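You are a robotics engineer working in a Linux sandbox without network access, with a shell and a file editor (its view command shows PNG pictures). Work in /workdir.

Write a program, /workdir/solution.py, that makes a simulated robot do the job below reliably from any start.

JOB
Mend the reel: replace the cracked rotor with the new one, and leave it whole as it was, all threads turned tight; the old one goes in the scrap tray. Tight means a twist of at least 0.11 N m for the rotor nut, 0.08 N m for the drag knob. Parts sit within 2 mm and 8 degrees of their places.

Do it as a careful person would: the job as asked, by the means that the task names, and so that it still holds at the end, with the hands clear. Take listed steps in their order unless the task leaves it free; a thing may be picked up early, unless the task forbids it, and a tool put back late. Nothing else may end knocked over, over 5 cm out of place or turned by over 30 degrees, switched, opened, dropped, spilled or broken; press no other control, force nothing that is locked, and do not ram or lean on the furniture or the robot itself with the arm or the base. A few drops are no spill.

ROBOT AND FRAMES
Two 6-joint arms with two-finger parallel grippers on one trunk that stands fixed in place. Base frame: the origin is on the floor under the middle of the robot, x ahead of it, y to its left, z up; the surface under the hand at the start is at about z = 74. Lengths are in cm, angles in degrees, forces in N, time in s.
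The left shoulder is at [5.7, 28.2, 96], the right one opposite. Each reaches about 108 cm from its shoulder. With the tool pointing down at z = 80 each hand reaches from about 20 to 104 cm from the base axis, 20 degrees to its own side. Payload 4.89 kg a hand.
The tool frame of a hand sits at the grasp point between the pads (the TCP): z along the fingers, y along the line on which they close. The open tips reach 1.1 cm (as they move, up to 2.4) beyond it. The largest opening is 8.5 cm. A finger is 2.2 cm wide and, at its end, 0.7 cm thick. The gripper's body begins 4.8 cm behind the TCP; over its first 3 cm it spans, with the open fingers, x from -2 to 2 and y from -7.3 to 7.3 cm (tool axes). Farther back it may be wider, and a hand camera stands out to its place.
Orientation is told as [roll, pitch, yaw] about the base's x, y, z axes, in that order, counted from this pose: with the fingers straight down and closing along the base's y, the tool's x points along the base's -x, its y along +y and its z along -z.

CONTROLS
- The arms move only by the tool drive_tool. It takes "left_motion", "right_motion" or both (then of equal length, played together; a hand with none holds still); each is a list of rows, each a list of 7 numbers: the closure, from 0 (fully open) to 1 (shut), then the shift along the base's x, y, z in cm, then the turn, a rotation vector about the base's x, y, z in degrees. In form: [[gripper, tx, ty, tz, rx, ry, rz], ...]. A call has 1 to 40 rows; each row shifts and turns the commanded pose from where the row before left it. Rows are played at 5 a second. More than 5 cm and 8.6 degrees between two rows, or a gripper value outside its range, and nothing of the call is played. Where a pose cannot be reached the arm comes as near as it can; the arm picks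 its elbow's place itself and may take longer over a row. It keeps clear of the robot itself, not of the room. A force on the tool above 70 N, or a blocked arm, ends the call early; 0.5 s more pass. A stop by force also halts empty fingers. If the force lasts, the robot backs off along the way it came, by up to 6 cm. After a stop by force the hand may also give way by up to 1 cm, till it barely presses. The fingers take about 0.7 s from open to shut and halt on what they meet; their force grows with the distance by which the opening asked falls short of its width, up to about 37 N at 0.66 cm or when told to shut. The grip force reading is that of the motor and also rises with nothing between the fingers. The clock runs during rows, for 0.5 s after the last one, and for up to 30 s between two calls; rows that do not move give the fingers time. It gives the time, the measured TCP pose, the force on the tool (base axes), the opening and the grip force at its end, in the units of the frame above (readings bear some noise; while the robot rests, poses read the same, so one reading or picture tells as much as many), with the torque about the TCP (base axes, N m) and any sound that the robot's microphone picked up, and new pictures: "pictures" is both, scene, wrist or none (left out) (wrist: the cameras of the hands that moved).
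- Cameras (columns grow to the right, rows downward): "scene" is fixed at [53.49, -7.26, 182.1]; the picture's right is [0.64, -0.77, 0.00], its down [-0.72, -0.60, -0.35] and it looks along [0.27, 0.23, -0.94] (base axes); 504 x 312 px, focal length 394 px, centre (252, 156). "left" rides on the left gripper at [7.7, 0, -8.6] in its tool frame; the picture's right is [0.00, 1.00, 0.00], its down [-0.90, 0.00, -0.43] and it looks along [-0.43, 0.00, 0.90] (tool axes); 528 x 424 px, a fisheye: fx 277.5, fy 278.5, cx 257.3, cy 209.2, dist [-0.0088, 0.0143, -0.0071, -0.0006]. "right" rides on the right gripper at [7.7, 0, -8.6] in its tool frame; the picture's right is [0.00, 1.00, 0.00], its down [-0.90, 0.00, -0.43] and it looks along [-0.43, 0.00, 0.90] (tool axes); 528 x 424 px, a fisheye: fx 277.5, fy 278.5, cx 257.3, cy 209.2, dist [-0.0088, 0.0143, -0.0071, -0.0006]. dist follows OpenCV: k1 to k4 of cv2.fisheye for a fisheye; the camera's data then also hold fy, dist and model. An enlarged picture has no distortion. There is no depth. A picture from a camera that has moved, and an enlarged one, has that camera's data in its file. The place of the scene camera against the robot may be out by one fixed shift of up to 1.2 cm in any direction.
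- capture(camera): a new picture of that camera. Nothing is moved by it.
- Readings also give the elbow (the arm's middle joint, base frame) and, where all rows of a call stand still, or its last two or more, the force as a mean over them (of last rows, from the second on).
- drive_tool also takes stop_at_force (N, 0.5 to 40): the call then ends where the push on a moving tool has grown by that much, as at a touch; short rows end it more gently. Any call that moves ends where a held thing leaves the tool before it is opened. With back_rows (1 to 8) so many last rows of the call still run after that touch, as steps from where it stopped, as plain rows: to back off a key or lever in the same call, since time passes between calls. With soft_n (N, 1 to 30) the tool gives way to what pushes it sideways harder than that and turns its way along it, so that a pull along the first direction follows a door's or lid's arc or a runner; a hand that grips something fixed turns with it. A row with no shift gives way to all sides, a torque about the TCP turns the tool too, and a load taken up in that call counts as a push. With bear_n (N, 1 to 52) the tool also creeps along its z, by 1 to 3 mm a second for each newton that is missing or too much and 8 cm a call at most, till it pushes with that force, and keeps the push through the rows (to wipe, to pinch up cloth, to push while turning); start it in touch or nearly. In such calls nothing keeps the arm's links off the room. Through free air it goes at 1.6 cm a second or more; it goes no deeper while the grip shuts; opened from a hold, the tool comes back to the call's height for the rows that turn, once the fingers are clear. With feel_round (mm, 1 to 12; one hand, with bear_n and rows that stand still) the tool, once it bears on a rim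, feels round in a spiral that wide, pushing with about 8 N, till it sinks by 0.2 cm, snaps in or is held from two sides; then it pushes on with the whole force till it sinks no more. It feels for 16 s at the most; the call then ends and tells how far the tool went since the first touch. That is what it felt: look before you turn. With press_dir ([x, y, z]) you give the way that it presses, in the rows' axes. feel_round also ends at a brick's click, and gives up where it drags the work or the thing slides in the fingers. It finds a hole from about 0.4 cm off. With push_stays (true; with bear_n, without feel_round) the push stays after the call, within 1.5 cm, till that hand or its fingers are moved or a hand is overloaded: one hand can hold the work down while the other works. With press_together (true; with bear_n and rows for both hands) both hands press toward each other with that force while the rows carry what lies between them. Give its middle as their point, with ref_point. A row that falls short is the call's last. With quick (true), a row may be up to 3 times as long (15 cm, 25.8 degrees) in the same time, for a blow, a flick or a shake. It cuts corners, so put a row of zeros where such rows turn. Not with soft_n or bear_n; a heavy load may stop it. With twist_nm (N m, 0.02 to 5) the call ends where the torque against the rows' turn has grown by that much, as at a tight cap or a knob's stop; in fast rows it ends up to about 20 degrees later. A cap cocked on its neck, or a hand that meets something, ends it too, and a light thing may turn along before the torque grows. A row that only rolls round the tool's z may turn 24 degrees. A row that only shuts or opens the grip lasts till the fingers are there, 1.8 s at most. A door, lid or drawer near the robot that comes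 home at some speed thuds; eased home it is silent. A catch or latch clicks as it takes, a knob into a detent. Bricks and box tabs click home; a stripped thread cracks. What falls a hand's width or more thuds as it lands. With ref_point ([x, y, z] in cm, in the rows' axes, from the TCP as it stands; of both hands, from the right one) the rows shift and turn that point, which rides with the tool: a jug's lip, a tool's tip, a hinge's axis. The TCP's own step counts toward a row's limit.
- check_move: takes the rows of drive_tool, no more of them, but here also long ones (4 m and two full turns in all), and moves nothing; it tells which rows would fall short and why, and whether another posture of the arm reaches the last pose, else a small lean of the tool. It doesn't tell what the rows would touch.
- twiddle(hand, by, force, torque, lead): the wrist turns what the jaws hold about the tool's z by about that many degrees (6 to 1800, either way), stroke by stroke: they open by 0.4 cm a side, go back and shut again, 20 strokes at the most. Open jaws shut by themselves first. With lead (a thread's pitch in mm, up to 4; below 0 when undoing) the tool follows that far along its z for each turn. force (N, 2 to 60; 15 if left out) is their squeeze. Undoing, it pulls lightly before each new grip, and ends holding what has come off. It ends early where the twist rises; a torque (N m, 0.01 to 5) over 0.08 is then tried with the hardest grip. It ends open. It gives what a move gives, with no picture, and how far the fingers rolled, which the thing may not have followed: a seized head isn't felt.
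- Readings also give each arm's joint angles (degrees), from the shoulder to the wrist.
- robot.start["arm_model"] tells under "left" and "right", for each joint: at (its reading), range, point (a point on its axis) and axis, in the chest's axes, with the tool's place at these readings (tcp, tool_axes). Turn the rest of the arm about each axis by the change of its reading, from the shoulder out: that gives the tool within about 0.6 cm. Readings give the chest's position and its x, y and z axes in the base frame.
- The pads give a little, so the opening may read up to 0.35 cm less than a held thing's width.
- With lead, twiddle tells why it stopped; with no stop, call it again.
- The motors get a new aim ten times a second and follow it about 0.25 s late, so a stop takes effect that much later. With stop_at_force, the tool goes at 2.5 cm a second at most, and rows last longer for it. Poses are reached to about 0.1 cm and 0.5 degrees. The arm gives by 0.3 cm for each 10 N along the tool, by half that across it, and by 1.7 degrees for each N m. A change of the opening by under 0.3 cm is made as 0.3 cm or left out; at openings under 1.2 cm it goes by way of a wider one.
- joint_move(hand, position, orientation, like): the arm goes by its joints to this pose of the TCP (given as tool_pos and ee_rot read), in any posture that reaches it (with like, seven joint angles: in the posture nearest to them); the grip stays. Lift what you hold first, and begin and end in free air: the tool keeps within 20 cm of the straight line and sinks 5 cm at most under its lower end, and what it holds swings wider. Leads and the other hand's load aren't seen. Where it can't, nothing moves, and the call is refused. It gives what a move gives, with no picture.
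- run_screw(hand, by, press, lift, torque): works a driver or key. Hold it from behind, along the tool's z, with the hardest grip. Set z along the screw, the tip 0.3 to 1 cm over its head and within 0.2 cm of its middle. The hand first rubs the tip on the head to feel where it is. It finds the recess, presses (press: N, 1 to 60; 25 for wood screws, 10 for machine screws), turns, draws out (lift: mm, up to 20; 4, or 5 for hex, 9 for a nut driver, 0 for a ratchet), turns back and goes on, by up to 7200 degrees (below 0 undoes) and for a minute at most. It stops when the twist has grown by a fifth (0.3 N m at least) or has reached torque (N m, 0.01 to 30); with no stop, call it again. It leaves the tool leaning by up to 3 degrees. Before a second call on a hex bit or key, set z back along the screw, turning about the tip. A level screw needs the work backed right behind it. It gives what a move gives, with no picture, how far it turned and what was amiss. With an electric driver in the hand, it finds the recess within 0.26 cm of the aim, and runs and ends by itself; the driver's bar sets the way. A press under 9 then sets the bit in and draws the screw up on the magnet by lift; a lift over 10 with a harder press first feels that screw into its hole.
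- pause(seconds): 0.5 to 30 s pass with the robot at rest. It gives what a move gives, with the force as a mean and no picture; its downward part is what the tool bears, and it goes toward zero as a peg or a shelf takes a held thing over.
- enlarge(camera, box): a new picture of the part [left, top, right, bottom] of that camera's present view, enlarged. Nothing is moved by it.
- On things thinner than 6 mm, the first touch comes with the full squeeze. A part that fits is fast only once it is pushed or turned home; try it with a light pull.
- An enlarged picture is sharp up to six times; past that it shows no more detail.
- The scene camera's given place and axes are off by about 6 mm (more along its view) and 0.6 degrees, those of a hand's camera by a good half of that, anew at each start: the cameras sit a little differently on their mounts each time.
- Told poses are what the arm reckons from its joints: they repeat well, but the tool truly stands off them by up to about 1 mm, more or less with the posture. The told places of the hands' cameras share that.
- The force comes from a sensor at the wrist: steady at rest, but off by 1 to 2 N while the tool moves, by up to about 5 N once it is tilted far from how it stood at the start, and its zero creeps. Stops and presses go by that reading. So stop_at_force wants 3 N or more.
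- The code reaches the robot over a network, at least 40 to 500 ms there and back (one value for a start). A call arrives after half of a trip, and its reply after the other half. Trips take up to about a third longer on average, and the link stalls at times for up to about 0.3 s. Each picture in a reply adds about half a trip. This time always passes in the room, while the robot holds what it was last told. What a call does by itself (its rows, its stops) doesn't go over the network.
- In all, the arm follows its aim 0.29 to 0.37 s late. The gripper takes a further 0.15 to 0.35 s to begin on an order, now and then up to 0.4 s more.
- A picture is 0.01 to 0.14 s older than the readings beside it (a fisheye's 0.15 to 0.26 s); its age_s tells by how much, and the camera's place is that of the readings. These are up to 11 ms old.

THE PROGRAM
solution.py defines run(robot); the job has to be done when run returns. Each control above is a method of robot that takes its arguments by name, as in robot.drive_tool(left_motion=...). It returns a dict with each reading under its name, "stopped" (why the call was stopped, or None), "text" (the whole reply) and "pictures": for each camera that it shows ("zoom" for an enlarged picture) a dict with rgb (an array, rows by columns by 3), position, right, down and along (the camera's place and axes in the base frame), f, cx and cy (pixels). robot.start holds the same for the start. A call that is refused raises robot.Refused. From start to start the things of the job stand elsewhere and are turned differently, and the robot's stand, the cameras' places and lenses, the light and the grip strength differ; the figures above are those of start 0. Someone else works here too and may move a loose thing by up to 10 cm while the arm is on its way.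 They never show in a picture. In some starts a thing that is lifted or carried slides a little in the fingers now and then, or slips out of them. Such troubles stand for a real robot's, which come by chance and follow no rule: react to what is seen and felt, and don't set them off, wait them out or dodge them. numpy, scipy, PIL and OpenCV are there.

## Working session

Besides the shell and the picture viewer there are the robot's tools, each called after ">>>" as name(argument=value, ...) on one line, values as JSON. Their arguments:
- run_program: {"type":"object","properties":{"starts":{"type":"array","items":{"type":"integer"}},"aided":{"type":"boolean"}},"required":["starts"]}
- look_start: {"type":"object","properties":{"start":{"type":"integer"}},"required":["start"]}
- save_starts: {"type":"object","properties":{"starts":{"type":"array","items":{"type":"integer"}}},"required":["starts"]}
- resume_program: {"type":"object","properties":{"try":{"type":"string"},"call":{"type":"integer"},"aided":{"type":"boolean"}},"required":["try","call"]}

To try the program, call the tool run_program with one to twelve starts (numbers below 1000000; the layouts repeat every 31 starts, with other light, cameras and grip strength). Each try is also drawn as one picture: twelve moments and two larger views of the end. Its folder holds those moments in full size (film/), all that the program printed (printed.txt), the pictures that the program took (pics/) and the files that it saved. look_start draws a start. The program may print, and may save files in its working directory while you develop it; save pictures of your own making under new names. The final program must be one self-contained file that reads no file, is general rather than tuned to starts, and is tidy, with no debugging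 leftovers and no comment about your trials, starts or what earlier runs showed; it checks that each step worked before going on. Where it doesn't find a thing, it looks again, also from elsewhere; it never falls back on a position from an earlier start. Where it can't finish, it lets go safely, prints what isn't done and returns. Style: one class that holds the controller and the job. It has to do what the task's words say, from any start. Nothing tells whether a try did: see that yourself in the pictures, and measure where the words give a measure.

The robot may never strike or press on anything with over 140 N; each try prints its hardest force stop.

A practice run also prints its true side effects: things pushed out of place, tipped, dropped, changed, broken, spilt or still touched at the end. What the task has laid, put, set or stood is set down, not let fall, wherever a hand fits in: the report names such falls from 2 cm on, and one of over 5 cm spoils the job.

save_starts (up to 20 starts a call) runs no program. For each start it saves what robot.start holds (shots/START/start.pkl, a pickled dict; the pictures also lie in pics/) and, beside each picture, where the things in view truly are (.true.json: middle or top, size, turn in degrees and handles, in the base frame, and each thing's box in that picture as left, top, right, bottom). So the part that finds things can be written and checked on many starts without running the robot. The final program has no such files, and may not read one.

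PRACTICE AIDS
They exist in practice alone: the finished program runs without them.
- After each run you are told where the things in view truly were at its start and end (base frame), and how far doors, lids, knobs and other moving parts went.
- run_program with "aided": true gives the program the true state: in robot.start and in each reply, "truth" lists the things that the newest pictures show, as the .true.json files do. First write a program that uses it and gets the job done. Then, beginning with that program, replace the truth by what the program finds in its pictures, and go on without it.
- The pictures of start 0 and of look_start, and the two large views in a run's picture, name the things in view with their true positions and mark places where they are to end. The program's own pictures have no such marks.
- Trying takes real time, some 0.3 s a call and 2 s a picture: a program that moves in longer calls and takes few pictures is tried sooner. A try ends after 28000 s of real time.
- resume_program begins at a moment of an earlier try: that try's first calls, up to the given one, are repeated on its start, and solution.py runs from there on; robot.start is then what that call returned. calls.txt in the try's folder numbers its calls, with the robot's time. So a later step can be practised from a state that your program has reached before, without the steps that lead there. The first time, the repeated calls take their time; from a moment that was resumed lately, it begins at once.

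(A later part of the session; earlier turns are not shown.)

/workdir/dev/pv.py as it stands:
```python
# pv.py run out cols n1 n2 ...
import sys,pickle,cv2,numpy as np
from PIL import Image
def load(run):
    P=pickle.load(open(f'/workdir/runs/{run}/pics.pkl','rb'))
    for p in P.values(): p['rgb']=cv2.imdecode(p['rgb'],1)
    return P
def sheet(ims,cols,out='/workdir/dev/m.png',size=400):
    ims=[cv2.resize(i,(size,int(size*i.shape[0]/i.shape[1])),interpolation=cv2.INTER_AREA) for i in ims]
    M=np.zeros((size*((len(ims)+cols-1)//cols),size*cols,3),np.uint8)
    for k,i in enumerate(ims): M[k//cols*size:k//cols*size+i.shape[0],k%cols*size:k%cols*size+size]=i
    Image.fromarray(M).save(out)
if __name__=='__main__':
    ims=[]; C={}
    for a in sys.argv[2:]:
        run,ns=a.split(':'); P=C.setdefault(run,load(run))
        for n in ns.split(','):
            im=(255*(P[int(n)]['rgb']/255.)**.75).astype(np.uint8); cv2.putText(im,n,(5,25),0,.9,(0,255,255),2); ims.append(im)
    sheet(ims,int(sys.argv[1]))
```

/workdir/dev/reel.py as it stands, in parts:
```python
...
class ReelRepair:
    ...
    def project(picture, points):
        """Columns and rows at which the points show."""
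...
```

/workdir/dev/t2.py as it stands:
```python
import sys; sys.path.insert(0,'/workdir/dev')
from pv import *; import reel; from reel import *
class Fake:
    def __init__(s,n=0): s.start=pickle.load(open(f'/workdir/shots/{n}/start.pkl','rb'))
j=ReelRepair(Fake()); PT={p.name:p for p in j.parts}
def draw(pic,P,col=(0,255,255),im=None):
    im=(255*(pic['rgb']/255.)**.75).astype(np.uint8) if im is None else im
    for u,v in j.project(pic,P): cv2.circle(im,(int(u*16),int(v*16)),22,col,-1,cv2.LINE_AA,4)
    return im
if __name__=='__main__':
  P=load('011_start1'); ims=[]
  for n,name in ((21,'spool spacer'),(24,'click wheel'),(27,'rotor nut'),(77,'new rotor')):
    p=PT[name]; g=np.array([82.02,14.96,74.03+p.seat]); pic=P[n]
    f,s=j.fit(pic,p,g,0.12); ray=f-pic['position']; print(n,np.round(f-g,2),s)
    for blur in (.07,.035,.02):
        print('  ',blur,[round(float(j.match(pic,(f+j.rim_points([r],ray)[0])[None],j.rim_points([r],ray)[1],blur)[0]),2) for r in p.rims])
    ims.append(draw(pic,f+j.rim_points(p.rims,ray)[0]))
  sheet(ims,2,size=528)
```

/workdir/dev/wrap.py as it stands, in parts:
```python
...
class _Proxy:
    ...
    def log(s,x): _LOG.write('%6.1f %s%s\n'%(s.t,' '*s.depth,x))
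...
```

```bash
cd /workdir/dev; cat > mkdata.py <<'E'
from pv import *
import glob,ast,os
D=[]
for f in sorted(glob.glob('/workdir/runs/014_*/log.txt')):
    run=f.split('/')[-2]; P=pickle.load(open(f'/workdir/runs/{run}/pics.pkl','rb'))
    for l in open(f):
        if ' SAMPLE ' in l:
            name,a,b,t=l.split(' SAMPLE ')[1].strip().split('|'); a,b=int(a),int(b); t=ast.literal_eval(t)
            D.append(dict(run=run,name=name,truth=t,wide=[P[a],P[a+1]],views=[P[k] for k in range(a+2,b+1)]))
pickle.dump(D,open('samples.pkl','wb'))
for i,d in enumerate(D):
    t=d['truth']; print(i,d['run'][-2:],d['name'],t and (t['centre'],t['yaw'],t['tilt'],t['foot_top_z']),len(d['views']))
E
python3 mkdata.py; cat > sv.py <<'E'
from t2 import *
def samples():
    D=pickle.load(open('/workdir/dev/samples.pkl','rb'))
    for d in D:
        for p in d['wide']+d['views']: p['rgb']=cv2.imdecode(p['rgb'],1)
    return D
def gam(p): return (255*(p['rgb']/255.)**.7).astype(np.uint8)
if __name__=='__main__':
    D=samples(); ims=[]
    for i in map(int,sys.argv[2].split(',')):
        for k in map(int,sys.argv[1].split(',')):
            im=gam(D[i]['views'][k]); cv2.putText(im,f"{i} {D[i]['truth'] and D[i]['truth']['tilt']}",(5,40),0,1.3,(0,255,255),3); ims.append(im)
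    sheet(ims,int(sys.argv[3]),size=int(sys.argv[4]))
E
```

```text
0 31 spool ([64.9, 12.1, 76.8], -87.0, 90, [74.0, 79.5]) 6
1 32 drag knob ([47.1, 6.1, 75.2], -176.0, 143, [73.1, 77.3]) 6
2 32 spool ([61.0, 14.9, 76.8], -79.0, 90, [73.9, 79.6]) 6
3 33 drag knob ([54.5, 20.1, 75.2], -143.0, 143, [73.1, 77.3]) 6
4 33 spool ([71.9, 3.2, 76.8], -101.0, 90, [73.8, 79.7]) 6
5 33 click wheel ([66.0, 6.2, 74.4], -98.0, 180, [74.0, 74.9]) 6
6 33 rotor nut ([57.6, 4.3, 74.5], -121.0, 180, [74.0, 75.0]) 6
7 33 new rotor ([56.2, 32.3, 77.4], 37.0, 99, [72.0, 82.9]) 6
8 34 spool spacer ([53.0, -10.0, 74.8], -98.0, 90, [74.0, 75.6]) 6
9 35 drag knob ([52.2, 9.4, 75.2], -40.0, 143, [73.1, 77.3]) 6
10 35 spool ([74.8, 4.4, 77.1], -89.0, 83, [73.4, 80.8]) 6
11 35 spool spacer ([83.2, 11.9, 74.8], -20.0, 90, [73.8, 75.8]) 6
12 35 click wheel ([63.3, 5.4, 75.2], -71.0, 90, [74.0, 76.4]) 6
13 35 rotor nut ([72.9, -2.6, 75.3], 111.0, 90, [73.5, 77.0]) 6
14 35 cracked rotor ([55.6, 1.2, 77.4], 9.0, 99, [72.0, 82.9]) 6
15 35 new rotor ([70.1, 28.1, 76.7], -152.0, 66, [70.2, 83.2]) 6
16 37 spool ([71.3, 3.8, 76.8], -97.0, 90, [73.9, 79.6]) 6
17 37 spool spacer ([66.2, 12.5, 74.8], 139.0, 90, [74.0, 75.6]) 6
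18 37 click wheel ([62.9, 4.8, 75.2], -99.0, 90, [73.9, 76.4]) 6
19 39 drag knob ([58.1, 10.2, 75.8], 178.0, 90, [73.5, 78.2]) 6
20 39 spool ([69.0, 6.7, 76.8], -80.0, 90, [73.0, 80.5]) 6
21 39 click wheel ([67.9, 15.8, 74.4], -123.0, 180, [74.0, 74.9]) 6
22 40 drag knob ([42.3, 27.8, 75.2], -173.0, 143, [73.1, 77.3]) 6
23 40 spool ([65.0, 9.1, 76.8], -104.0, 90, [74.0, 79.5]) 6
24 40 spool spacer ([39.6, 6.4, 74.5], -69.0, 180, [74.0, 75.0]) 6
25 40 rotor nut ([62.6, 2.9, 74.5], -65.0, 180, [74.0, 75.0]) 6
26 40 cracked rotor ([55.7, 5.8, 76.7], 112.0, 66, [70.2, 83.2]) 6
27 40 new rotor ([74.8, 32.3, 77.4], 4.0, 99, [72.1, 82.8]) 6
28 41 drag knob ([58.1, -3.4, 75.2], -152.0, 180, [74.0, 76.4]) 6
29 41 spool spacer ([56.8, 6.7, 74.5], -100.0, 180, [74.0, 75.0]) 6
30 41 rotor nut ([66.1, -7.3, 74.5], -76.0, 180, [74.0, 75.0]) 6
31 41 cracked rotor ([54.2, 17.0, 77.5], 104.0, 99, [72.2, 82.7]) 6
32 41 new rotor ([70.8, 0.3, 77.9], 22.0, 84, [72.2, 83.6]) 6
33 42 drag knob ([67.7, 4.1, 75.8], 39.0, 90, [73.5, 78.2]) 6
34 42 spool ([64.9, 2.7, 76.8], -109.0, 90, [72.9, 80.6]) 6
35 42 spool spacer ([55.8, 8.3, 74.8], -67.0, 90, [73.9, 75.7]) 6
36 42 new rotor ([76.0, 25.0, 76.7], 40.0, 66, [70.2, 83.2]) 6
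37 43 drag knob ([54.8, -6.4, 75.7], -162.0, 107, [72.8, 78.6]) 6
38 43 spool ([56.6, 4.8, 76.8], -95.0, 90, [73.9, 79.6]) 6
39 43 rotor nut ([74.0, 11.4, 74.5], -138.0, 180, [74.0, 75.0]) 6
40 43 cracked rotor ([74.3, 32.4, 76.7], 157.0, 66, [70.2, 83.2]) 6
41 43 new rotor ([56.3, 33.0, 77.4], 110.0, 99, [72.0, 82.9]) 6
42 44 spool ([67.3, 15.7, 76.8], -109.0, 90, [73.9, 79.6]) 6
```

```bash
cd /workdir/dev; python3 sv.py 1,2,5 3,19,37,28,33,9,20,10,5,6,29,12,13,11,18,35 8 200
```

```text
(no output)
```

View /workdir/dev/m.png

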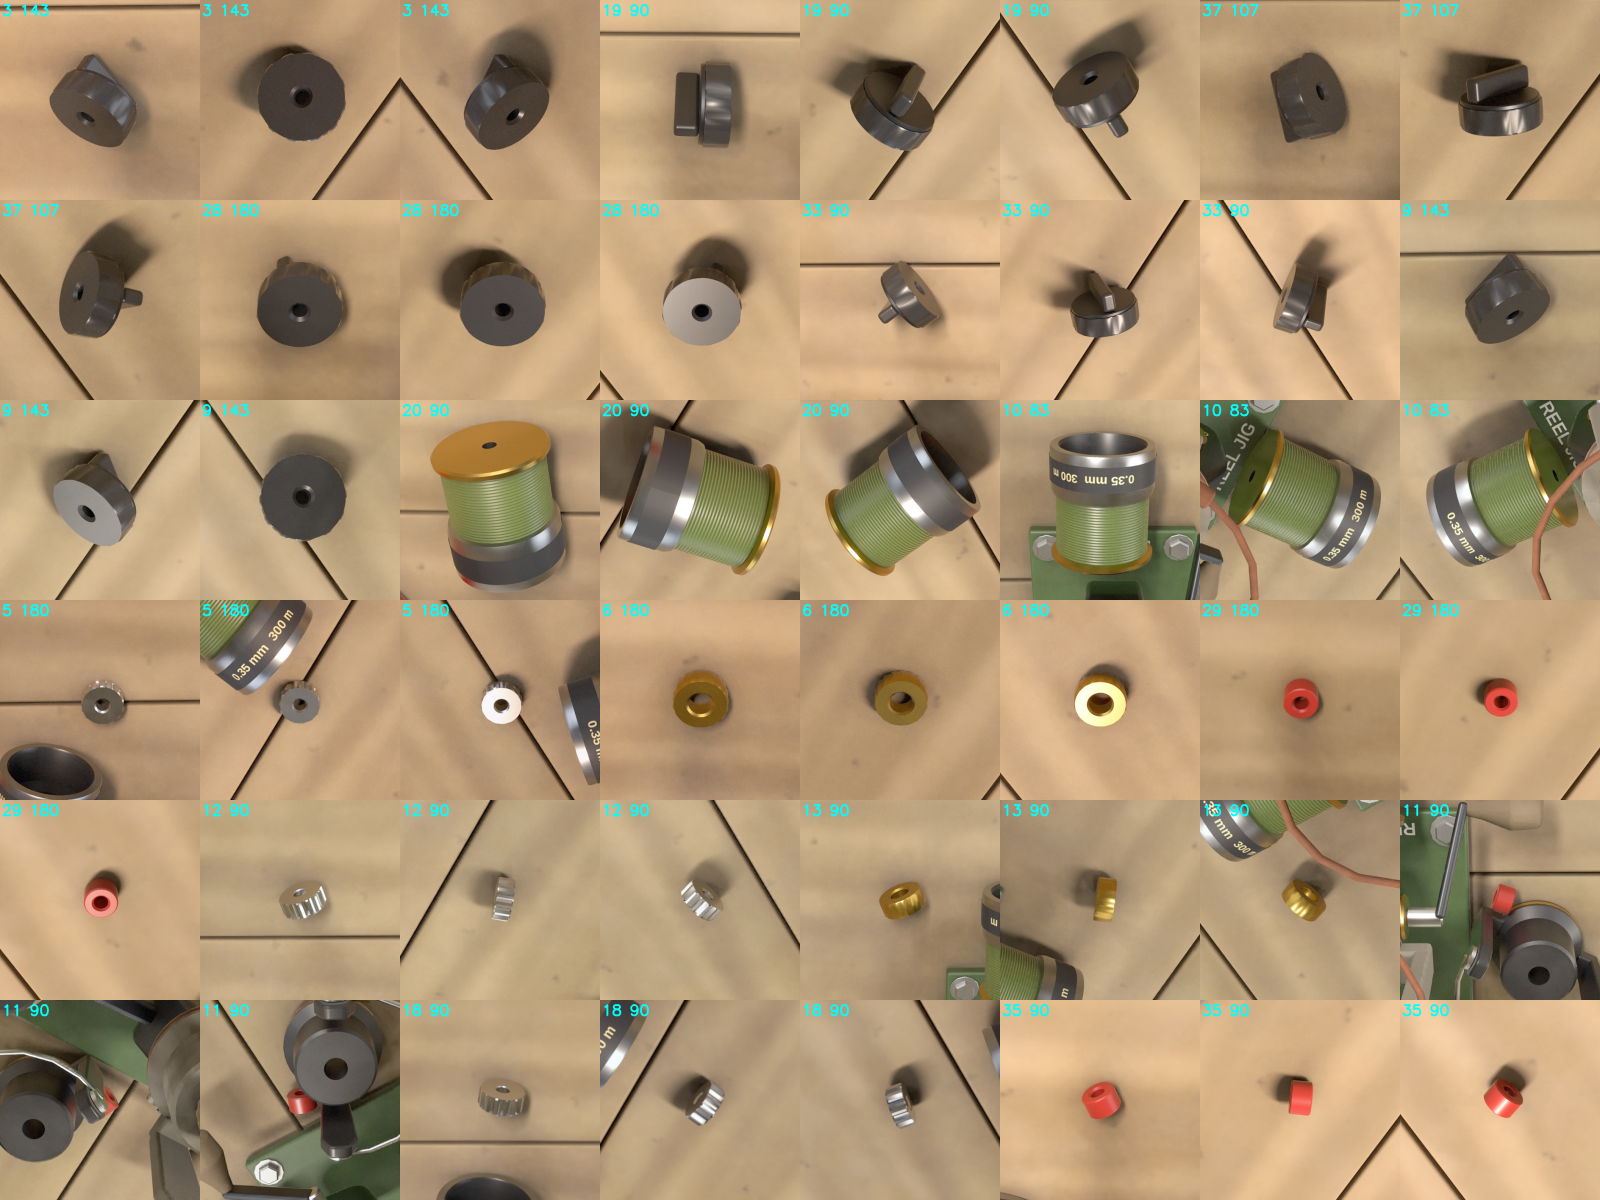

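```bash
cd /workdir/dev; python3 sv.py 1,2,5 7,15,32,36,14,26,31,40 6 266; cat > t3.py <<'E'
from sv import *
D=samples(); ims=[]
def crop(p,c,r):
    u,v=j.project(p,np.array(c,float)); s=p['f']*r/np.linalg.norm(np.array(c)-p['position'])
    return cv2.resize(cv2.getRectSubPix(gam(p),(int(2*s),int(2*s)),(float(u),float(v))),(300,300),interpolation=cv2.INTER_CUBIC)
for i in (6,25,39,5,29):
    ims.append(crop(D[i]['views'][1],D[i]['truth']['centre'],1.9))
P=load('013_start0'); P2=load('013_start4')
for nm,PP in (('rotor nut',P),('rotor nut',P2),('rotor nut',load('011_start1')),('click wheel',P),('spool spacer',P)):
    c=[p for p in PP.values() if nm in p['truth'] and p['truth'][nm]['foot_top_z'][0]<75 and p['rgb'].shape[:2]!=(424,528) and np.hypot(*(p['pose'][:2]-p['truth'][nm]['centre'][:2]))<1 and 79<p['pose'][2]<92]
    p=c[0]; ims.append(crop(p,p['truth'][nm]['centre'],1.9))
sheet(ims,5,'/workdir/dev/m2.png',300)
E
python3 t3.py
```

```text
(no output)
```

View /workdir/dev/m.png

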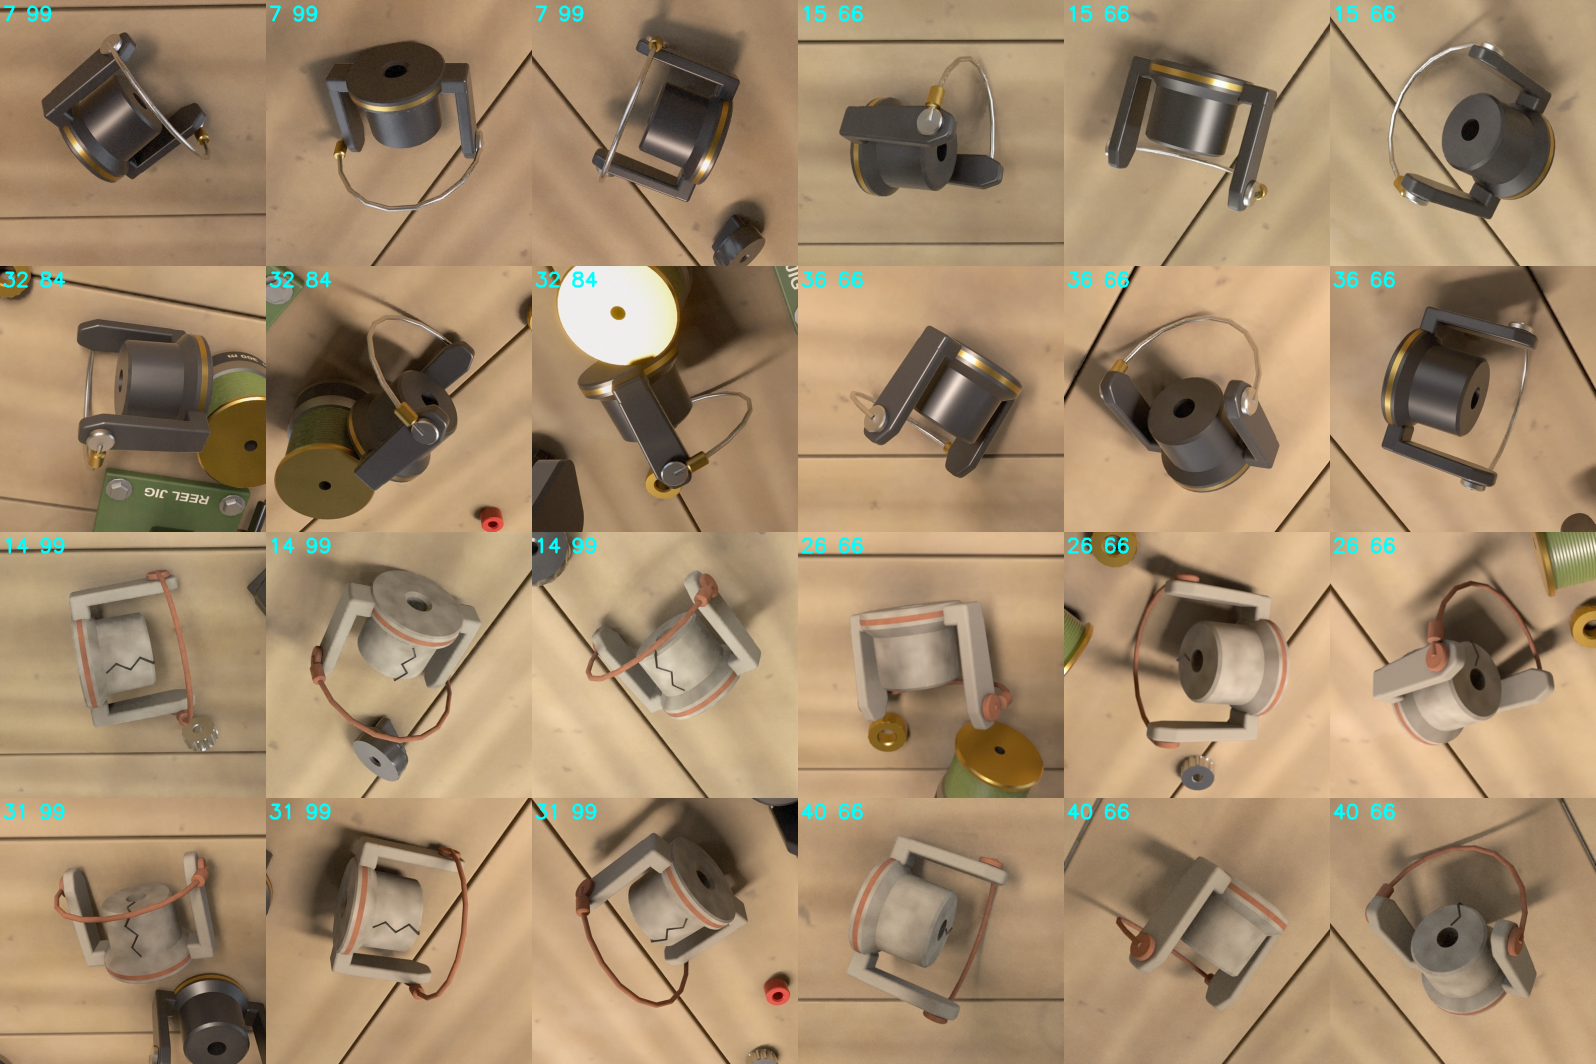

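View /workdir/dev/m2.png

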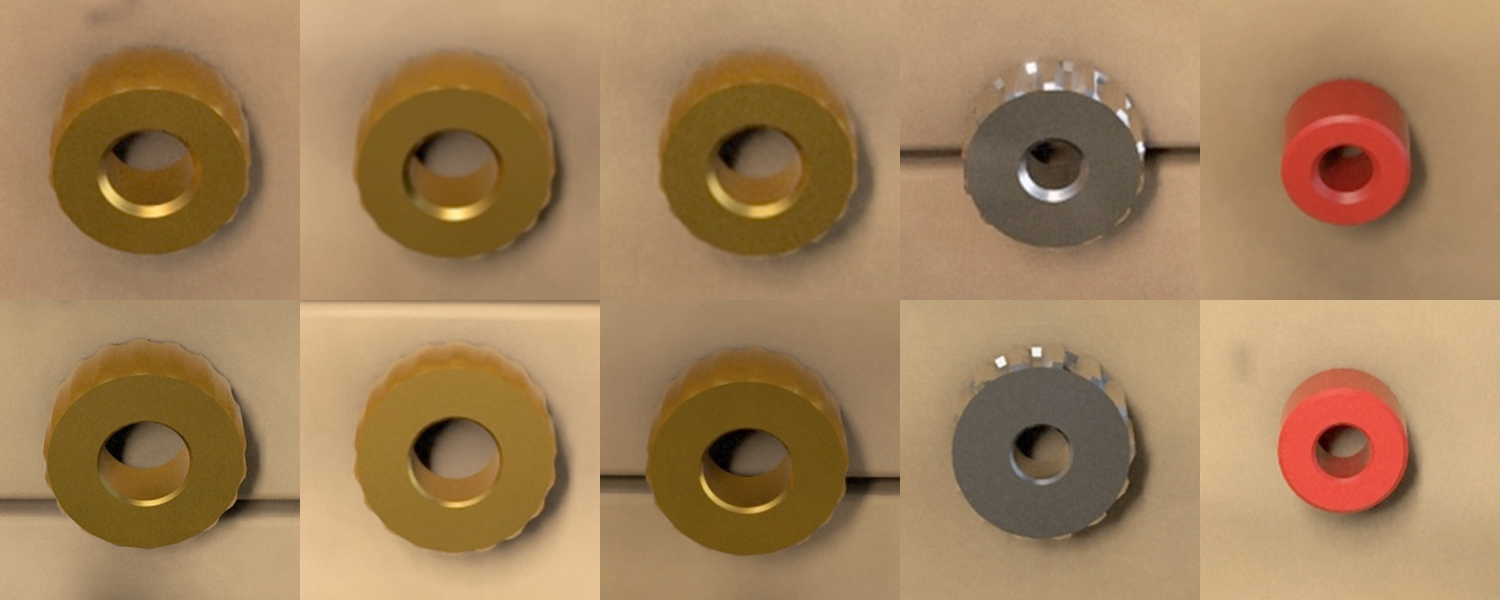

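```bash
cd /workdir/dev; cat > tp.py <<'E'
from sv import *
import time
def circles(cs,step=0.35):
    P,T=[],[]
    for r,h in cs:
        a=np.linspace(0,2*np.pi,int(np.clip(6.28*r/step,12,30)),endpoint=False)
        P.append(np.c_[r*np.cos(a),r*np.sin(a),np.full(len(a),h)]); T.append(np.c_[-np.sin(a),np.cos(a),0*a])
    return P,T
def lines(paths,step=0.5):
    P,T=[],[]
    for path in paths:
        path=np.array(path,float)
        for a,b in zip(path,path[1:]):
            n=max(int(np.linalg.norm(b-a)/step),1)
            P.append(a+np.outer((np.arange(n)+.5)/n,b-a)); T.append(np.tile((b-a)/np.linalg.norm(b-a),(n,1)))
    return P,T
arc=np.linspace(-1.45,1.45,13)
ARMS=[[(-0.85,y,0.3),(-0.85,y,5.5),(-0.47,y,6.2),(0.47,y,6.2),(0.85,y,5.5),(0.85,y,0.3)] for y in (-3.95,-3.2,3.2,3.95)]
BAIL=[np.c_[0.45+4.6*np.cos(arc),4.2*np.sin(arc),5.3+0.2*np.cos(arc)]]
ROT=(((2.7,0),(2.7,1.1),(2.1,1.7),(2.05,3.95),(0.58,0),(0.58,4)),ARMS+BAIL)
MODELS={'drag knob':(((1.87,0),(1.9,1.2),(1.78,1.4),(0.45,0)),[[(-1.5,y,1.4),(-1.5,y,2.4),(1.5,y,2.4),(1.5,y,1.4)] for y in (-.35,.35)]),
'spool':(((2.65,0),(2.4,0),(2.65,1.7),(2.3,2.3),(2.75,6.0),(2.72,6.22),(0.34,6.25)),[]),
'spool spacer':(((0.78,0),(0.78,1.02),(0.42,0),(0.42,1.02)),[]),
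'click wheel':(((1.15,0),(1.15,.95),(0.42,0),(0.42,.95)),[]),
'rotor nut':(((1.22,0),(1.22,1),(0.6,0),(0.6,1)),[]),
'new rotor':ROT,'cracked rotor':ROT}
def model(name):
    c,l=MODELS[name]; P,T=circles(c); P2,T2=lines(l)
    return np.vstack(P+P2),np.vstack(T+T2)
def fg(pic,wood):
    L=np.log(cv2.GaussianBlur(pic['rgb'],(0,0),1.5)+4.0)-wood
    red,blue,light=L[...,0]-L[...,1],L[...,2]-L[...,1],L[...,1]
    return ~((blue-red<0.11)&(red<0.15)&(blue>-0.2)&(light>-0.9)&(light<0.7))
def woodof(d): return np.log(np.median(d['wide'][1]['rgb'][:200,100:430].reshape(-1,3),axis=0)+4.0)
if __name__=='__main__':
    D=samples(); ims=[]
    print(D[0]['views'][0]['rgb'].shape,D[14]['views'][0]['rgb'].shape,{k:len(model(k)[0]) for k in MODELS})
    for i in (3,19,28,20,10,12,13,18,35,7,15,14,26,40,32,11):
        for k in (1,2,5):
            p=D[i]['views'][k]; im=gam(p); m=fg(p,woodof(D[i])); im[m]=im[m]//2+np.array([0,100,100],np.uint8); ims.append(im)
    sheet(ims,9,size=176)
E
python3 tp.py
```

```text
(528, 528, 3) (528, 528, 3) {'drag knob': 122, 'spool': 192, 'spool spacer': 50, 'click wheel': 64, 'rotor nut': 66, 'new rotor': 260, 'cracked rotor': 260}
```

View /workdir/dev/m.png

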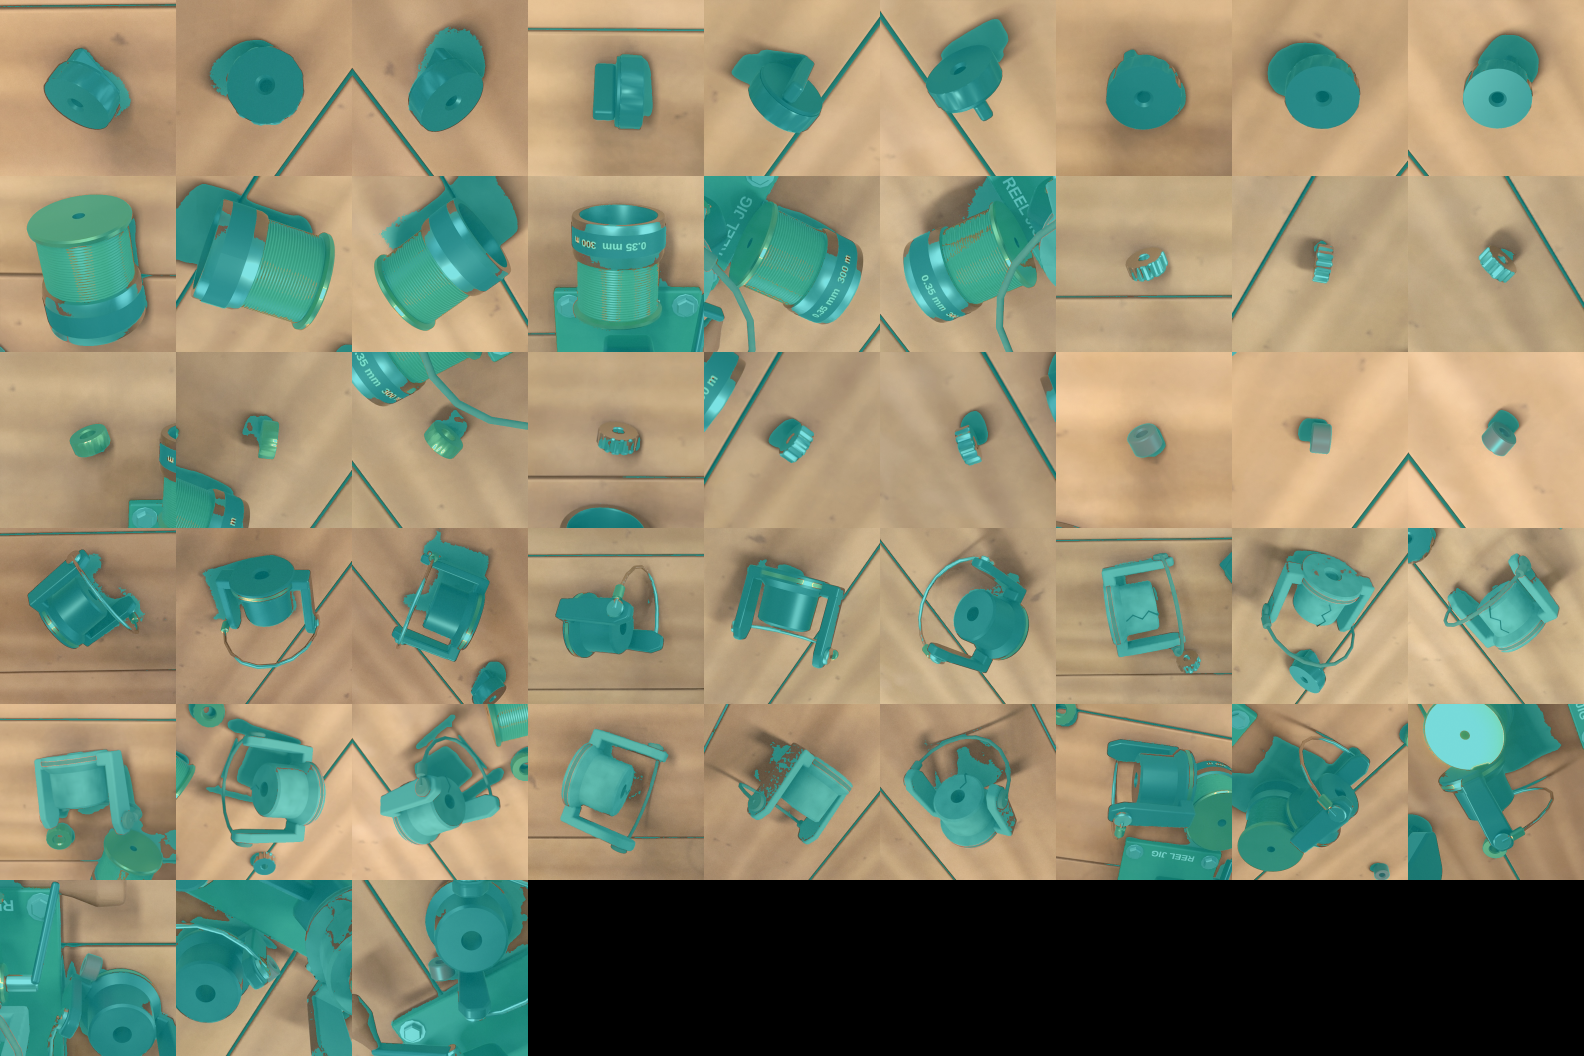

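```bash
cd /workdir; ls; ls dev; wc -l dev/reel.py; sed -n 1,260p dev/reel.py
```

```text
__pycache__
dev
pics
runs
shots
solution.py
start0
bak
col0.py
common.py
e1.py
e2.py
e3.py
e4.py
e5.py
e6.py
e7.py
e8.py
fit0.py
fit1.py
lay.py
lg.sh
m.png
m2.png
mk.sh
mkdata.py
mont.py
pv.py
reel.py
samples.pkl
scenes0.png
scenes1.png
sv.py
t1.py
t2.py
t3.py
t4.py
tp.py
tr.py
vis.py
wrap.py
x1.py
x2.py
x3.py
833 dev/reel.py
"""Replaces the cracked rotor of a fishing reel that stands upright in a jig.

The drag knob, spool, spacer, click wheel and rotor nut come off and are laid
aside, the cracked rotor goes in the scrap tray, and the reel is built up again
on the new rotor. Things are found by their rims in the hand cameras' pictures.
Lengths are in cm, angles in degrees, forces in N and torques in N m.
"""
from types import SimpleNamespace

import cv2
import numpy as np
from scipy.optimize import least_squares
from scipy.spatial.transform import Rotation

# The parts. seat: height of the foot over the table when on the reel; radius: of all that belongs
# to the part; width: where it is gripped; grip: height of the TCP over the foot; opening: of the
# fingers round it; mouth: height of the bore's lower end; torque: to which its thread is turned;
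# rims: radius, height and half the arc that a camera sees of each round edge.
ROTOR = dict(seat=9.2, height=6.25, radius=5.3, width=4.2, grip=5.6, opening=5.4, mouth=0.0, torque=0.0,
             rims=((2.1, 3.85, 180), (1.96, 4.0, 180), (0.58, 4.0, 180)))
PARTS = {
    "drag knob": dict(seat=18.5, height=2.4, radius=1.9, width=3.8, grip=2.4, opening=5.0, mouth=0.0,
                      torque=0.2, colour="black", rims=((1.78, 1.4, 180), (1.9, 1.2, 70), (1.9, 0.03, 70))),
    "spool": dict(seat=12.1, height=6.25, radius=2.8, width=5.45, grip=6.1, opening=7.0, mouth=4.4,
                  torque=0.0, colour="gold",
                  rims=((2.75, 6.17, 180), (2.68, 6.25, 180), (0.34, 6.25, 180), (2.75, 6.0, 70))),
    "spool spacer": dict(seat=15.45, height=1.02, radius=0.8, width=1.6, grip=2.62, opening=3.0, mouth=0.0,
                         torque=0.0, colour="red",
                         rims=((0.8, 0.96, 180), (0.74, 1.02, 180), (0.41, 1.02, 180), (0.35, 0.96, 180),
                               (0.8, 0.05, 70))),
    "click wheel": dict(seat=14.5, height=0.95, radius=1.2, width=2.3, grip=2.52, opening=3.5, mouth=0.0,
                        torque=0.0, colour="steel", rims=((1.13, 0.95, 180), (0.41, 0.95, 180), (0.35, 0.89, 180))),
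    "rotor nut": dict(seat=13.2, height=1.0, radius=1.25, width=2.4, grip=2.55, opening=3.4, mouth=0.0,
                      torque=0.25, colour="gold", rims=((1.2, 1.0, 180), (0.6, 1.0, 180), (0.54, 0.94, 180))),
    "cracked rotor": dict(ROTOR, colour="grey"),
    "new rotor": dict(ROTOR, colour="black"),
}
# The spool with the knob on it, by which the whole reel is found.
REEL_TOP = dict(name="reel", radius=2.8, height=8.8, colour="gold",
                rims=((2.75, 6.17, 180), (2.68, 6.25, 180), (2.75, 6.0, 70), (1.78, 7.8, 180), (1.9, 6.43, 70)))
# The jig as upright cylinders: place toward the bail and to its left, radius, height.
JIG = ((0, 0, 0.5, 19.4), (0, 0, 3.2, 9.2), (-5, 0, 1.5, 8.2), (-8.9, 0, 1.4, 12.6),
       (0, -4, 1.2, 7), (3, -5, 1.2, 5.5), (5, -7.6, 2.4, 4))
# The hand as balls: place toward the camera and along the closing line, height over the TCP, radius.
HAND = ((0, 3.2, -0.5, 1.2), (0, -3.2, -0.5, 1.2), (0, 4.2, 3, 1.6), (0, -4.2, 3, 1.6), (0, 4.6, 6, 2),
        (0, -4.6, 6, 2), (0, 0, 9, 4.2), (0, 0, 14, 4.5), (4.5, 0, 10, 2.5), (7.7, 0, 8.6, 2.8))

TABLE = 74.0            # rough height of the table; measured by touch before the work
SHAFT_TIP = 19.4        # over the table
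THREAD_LENGTH = 0.6
LEAD = 0.1 / 360        # of both threads, for each degree
TRAY_SIDE, TRAY_FLOOR = 14.0, 0.4
FULL_OPENING = 8.5
FINGERTIP = 2.35        # how far the shut fingers reach beyond the TCP
WRIST_LIMIT = 165.0
GOOD_MATCH = 0.31
TRIES = 8

SIDES = {"left": 1, "right": -1}
PARKING = (48, 46, 36)                                          # x, y to the hand's side, height
LOOKOUTS = ((68, 25, 36, -15), (64, 2, 34, -15), (58, 38, 30, -10), (52, 10, 30, 0))    # the same and pitch
CELL = 0.25
GRID = np.stack(np.meshgrid(np.arange(38, 100, CELL), np.arange(-58, 58, CELL), indexing="ij"), -1)
UP = np.array([0.0, 0.0, 1.0])


class ReelRepair:
    """Drives the robot, one hand at a time, through the whole repair."""

    def __init__(self, robot):
        self.robot = robot
        self.state = robot.start
        self.parts = [SimpleNamespace(name=name, place=None, heading=0.0, home=0.0, on_reel=False, **shape)
                      for name, shape in PARTS.items()]
        *self.stack, self.old_rotor, self.new_rotor = self.parts
        self.table = TABLE
        self.axis = self.tray = self.worker = self.held = self.hold = None
        self.bare = np.zeros(GRID.shape[:2], bool)
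        self.rows = []
        self.aim, self.opening, self.camera, self.camera_error = {}, {}, {}, {}
        for self.hand in SIDES:
            self.aim[self.hand] = self.pose()
            self.opening[self.hand] = FULL_OPENING
            self.camera[self.hand] = self.carried(robot.start["pictures"][self.hand], *self.tool_frame(inverse=True))
            self.map_table(robot.start["pictures"][self.hand])

    # ---- Geometry ----

    @staticmethod
    def rotation(angles):
        return Rotation.from_euler("xyz", angles, degrees=True)

    @staticmethod
    def wrapped(angle):
        return (angle + 180) % 360 - 180

    @staticmethod
    def distance(points, point):
        """Distance as seen from above."""
        return np.linalg.norm(np.asarray(points)[..., :2] - np.asarray(point)[..., :2], axis=-1)

    @staticmethod
    def carried(picture, shift, turn):
        """The picture with its camera turned and shifted."""
        axes = {key: turn @ picture[key] for key in ("right", "down", "along")}
        return dict(picture, position=shift + turn @ picture["position"], **axes)

    @staticmethod
    def project(picture, points):
        """Columns and rows at which the points show."""
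        rays = points - picture["position"]
        x, y, z = rays @ picture["right"], rays @ picture["down"], rays @ picture["along"]
        if picture.get("model") == "fisheye":
            radius = np.hypot(x, y) + 1e-9
            angle = np.arctan2(radius, z)
            scale = angle * np.polyval([*picture["dist"][::-1], 1], angle ** 2) / radius
        else:
            scale = 1 / z
        return np.stack([picture["cx"] + picture["f"] * scale * x,
                         picture["cy"] + picture.get("fy", picture["f"]) * scale * y], -1)

    # ---- Readings ----

    def read(self, name):
        return np.array(self.state[f"{self.hand}_{name}"], float)

    def wrist(self):
        """Angle of the last joint, counted anticlockwise from above."""
        return SIDES[self.hand] * self.read("joint angles")[6]

    def pose(self):
        """Position, roll, pitch and yaw of the tool; the yaw runs on with the wrist."""
        roll, pitch, yaw = self.read("ee_rot")
        return np.array([*self.read("tool_pos"), roll, pitch, self.wrist() + self.wrapped(yaw - self.wrist())])

    def tool_frame(self, inverse=False):
        pose = self.pose()
        axes = self.rotation(pose[3:]).as_matrix() @ np.diag([-1.0, 1.0, -1.0])
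        return (-axes.T @ pose[:3], axes.T) if inverse else (pose[:3], axes)

    def grips(self, part):
        return abs(self.read("width") - part.width) < 0.4

    def spare_reach(self, hand, xy, z):
        """How much farther the hand could reach at this height with its fingers down."""
        shoulder = np.add(self.robot.start["chest position"], self.robot.start["arm_model"][hand]["point"][0])
        return 88.4 - 0.225 * (z - shoulder[2]) - self.distance(xy, shoulder)

    # ---- Motion ----

    def plan(self, xy=None, z=None, yaw=None, pitch=0.0, opening=None, step=4.5, turn=8.0):
        """Queues the rows of a straight move; one with a new xy also sets the tool's lean."""
        start = self.aim[self.hand]
        goal = start.copy()
        if xy is not None:
            goal[:2], goal[3:5] = xy[:2], (0.0, pitch)
        goal[2] = start[2] if z is None else z
        goal[5] = start[5] if yaw is None else yaw
        if opening is not None:
            self.opening[self.hand] = opening
        closure = 1 - self.opening[self.hand] / FULL_OPENING
        change = goal - start
        count = int(max(np.linalg.norm(change[:3]) / step, np.linalg.norm(change[3:]) / turn)) + 1
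        attitudes = self.rotation(np.linspace(start[3:], goal[3:], count + 1))
        for rotation_vector in (attitudes[1:] * attitudes[:-1].inv()).as_rotvec(degrees=True):
            self.rows.append(np.r_[closure, change[:3] / count, rotation_vector].round(5).tolist())
        self.aim[self.hand] = goal

    def plan_roll(self, angle, lead=0.0, turn=23.8):
        aim = self.aim[self.hand]
        self.plan(z=aim[2] + lead * angle, yaw=aim[5] + angle, turn=turn)

    def play(self, rest=0, **options):
        """Plays the queued rows and then some still ones; False if that ended early."""
        for _ in range(rest):
            self.plan()
        rows, self.rows = self.rows, []
        for first in range(0, len(rows), 40):
            self.state = self.robot.drive_tool(**{f"{self.hand}_motion": rows[first:first + 40]}, **options)
            if self.state["stopped"]:
                self.aim[self.hand] = self.pose()
                return False
        return True

    def move(self, rest=0, **goal):
        self.plan(**goal)
        return self.play(rest)

    def feel(self, z, force=4.0):
        """Goes straight up or down with care; True if the hand met something on the way."""
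        self.aim[self.hand][2] = self.pose()[2]
        self.plan(z=z, step=0.5)
        return not self.play(stop_at_force=force)

    def hover(self, xy, z):
        """Comes to rest with the measured TCP right over xy."""
        if not self.move(xy=xy, z=z + 0.3, step=3.0):
            return False
        self.aim[self.hand][:3] = self.pose()[:3]
        return self.move(xy=xy, z=z, rest=1)

    def cruise_height(self, xy):
        """The TCP's height for a free passage: over the loose parts, and over the reel when near it."""
        hang = self.held.grip if self.held else FINGERTIP
        high = self.table + max(SHAFT_TIP + 0.8 + hang, 24.0)
        low = self.table + (8.0 + hang if self.held else 16.0)
        return high if self.axis is None else np.interp(self.distance(xy, self.axis), (14, 24), (high, low))

    def travel(self, xy, yaw=0.0, z=0.0, pitch=0.0, opening=None):
        """Rises and crosses over to xy, ending at z or at the cruise height, whichever is higher."""
        height = self.cruise_height(self.aim[self.hand])
        if self.aim[self.hand][2] < height - 0.2 and not self.move(z=height):
            return False
        start = self.aim[self.hand]
        if abs(yaw - start[5]) > 45 and abs(start[4]) < 1 and self.distance(start, self.axis) > 14:
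            self.plan_roll(yaw - start[5])
            start = self.aim[self.hand]
        goal = np.array([xy[0], xy[1], max(z, self.cruise_height(xy)), 0.0, pitch, yaw])
        if np.abs(goal - start).max() < 0.3 and opening in (None, self.opening[self.hand]):
            return self.play()
        count = int(max(np.linalg.norm(goal[:3] - start[:3]) / 3.5, abs(yaw - start[5]) / 7.5)) + 1
        for pose in np.linspace(start, goal, count + 1)[1:]:
            self.plan(pose[:2], max(pose[2], self.cruise_height(pose)), pose[5], pose[4], opening)
        return self.play(rest=1)

    def park(self):
        x, y, height = PARKING
        self.travel((x, SIDES[self.hand] * y), z=self.table + height)

    def use(self, hand):
        """Changes hands; the idle one gets out of the way."""
        if hand != self.hand:
            self.park()
            self.hand = hand

    # ---- Pictures ----

    def corrected(self, picture):
        """The picture with the measured error of the camera's mount taken out."""
        error = self.camera_error.get(self.hand, np.zeros(6))
        axes = self.tool_frame()[1]
        turn = Rotation.from_rotvec(axes @ error[3:], degrees=True).as_matrix()
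        return self.carried(picture, picture["position"] + axes @ error[:3] - turn @ picture["position"], turn)

    def close_up(self, point, radius):
        """An enlarged picture of what lies within the radius of the point."""
        camera = self.corrected(self.carried(self.camera[self.hand], *self.tool_frame()))
        size = np.array(camera["rgb"].shape[1::-1])
        half = np.clip(camera["f"] * radius / np.linalg.norm(point - camera["position"]), 44, 170)
        centre = np.clip(self.project(camera, point), half, size - half)
        box = np.r_[centre - half, centre + half].astype(int).tolist()
        return self.corrected(self.robot.enlarge(camera=self.hand, box=box)["pictures"]["zoom"])

    def scan(self):
        """A wide picture; with an empty hand it also renews the map of the bare table."""
        picture = self.corrected(self.robot.capture(camera=self.hand)["pictures"][self.hand])
        if not self.held:
            self.map_table(picture)
        return picture
```

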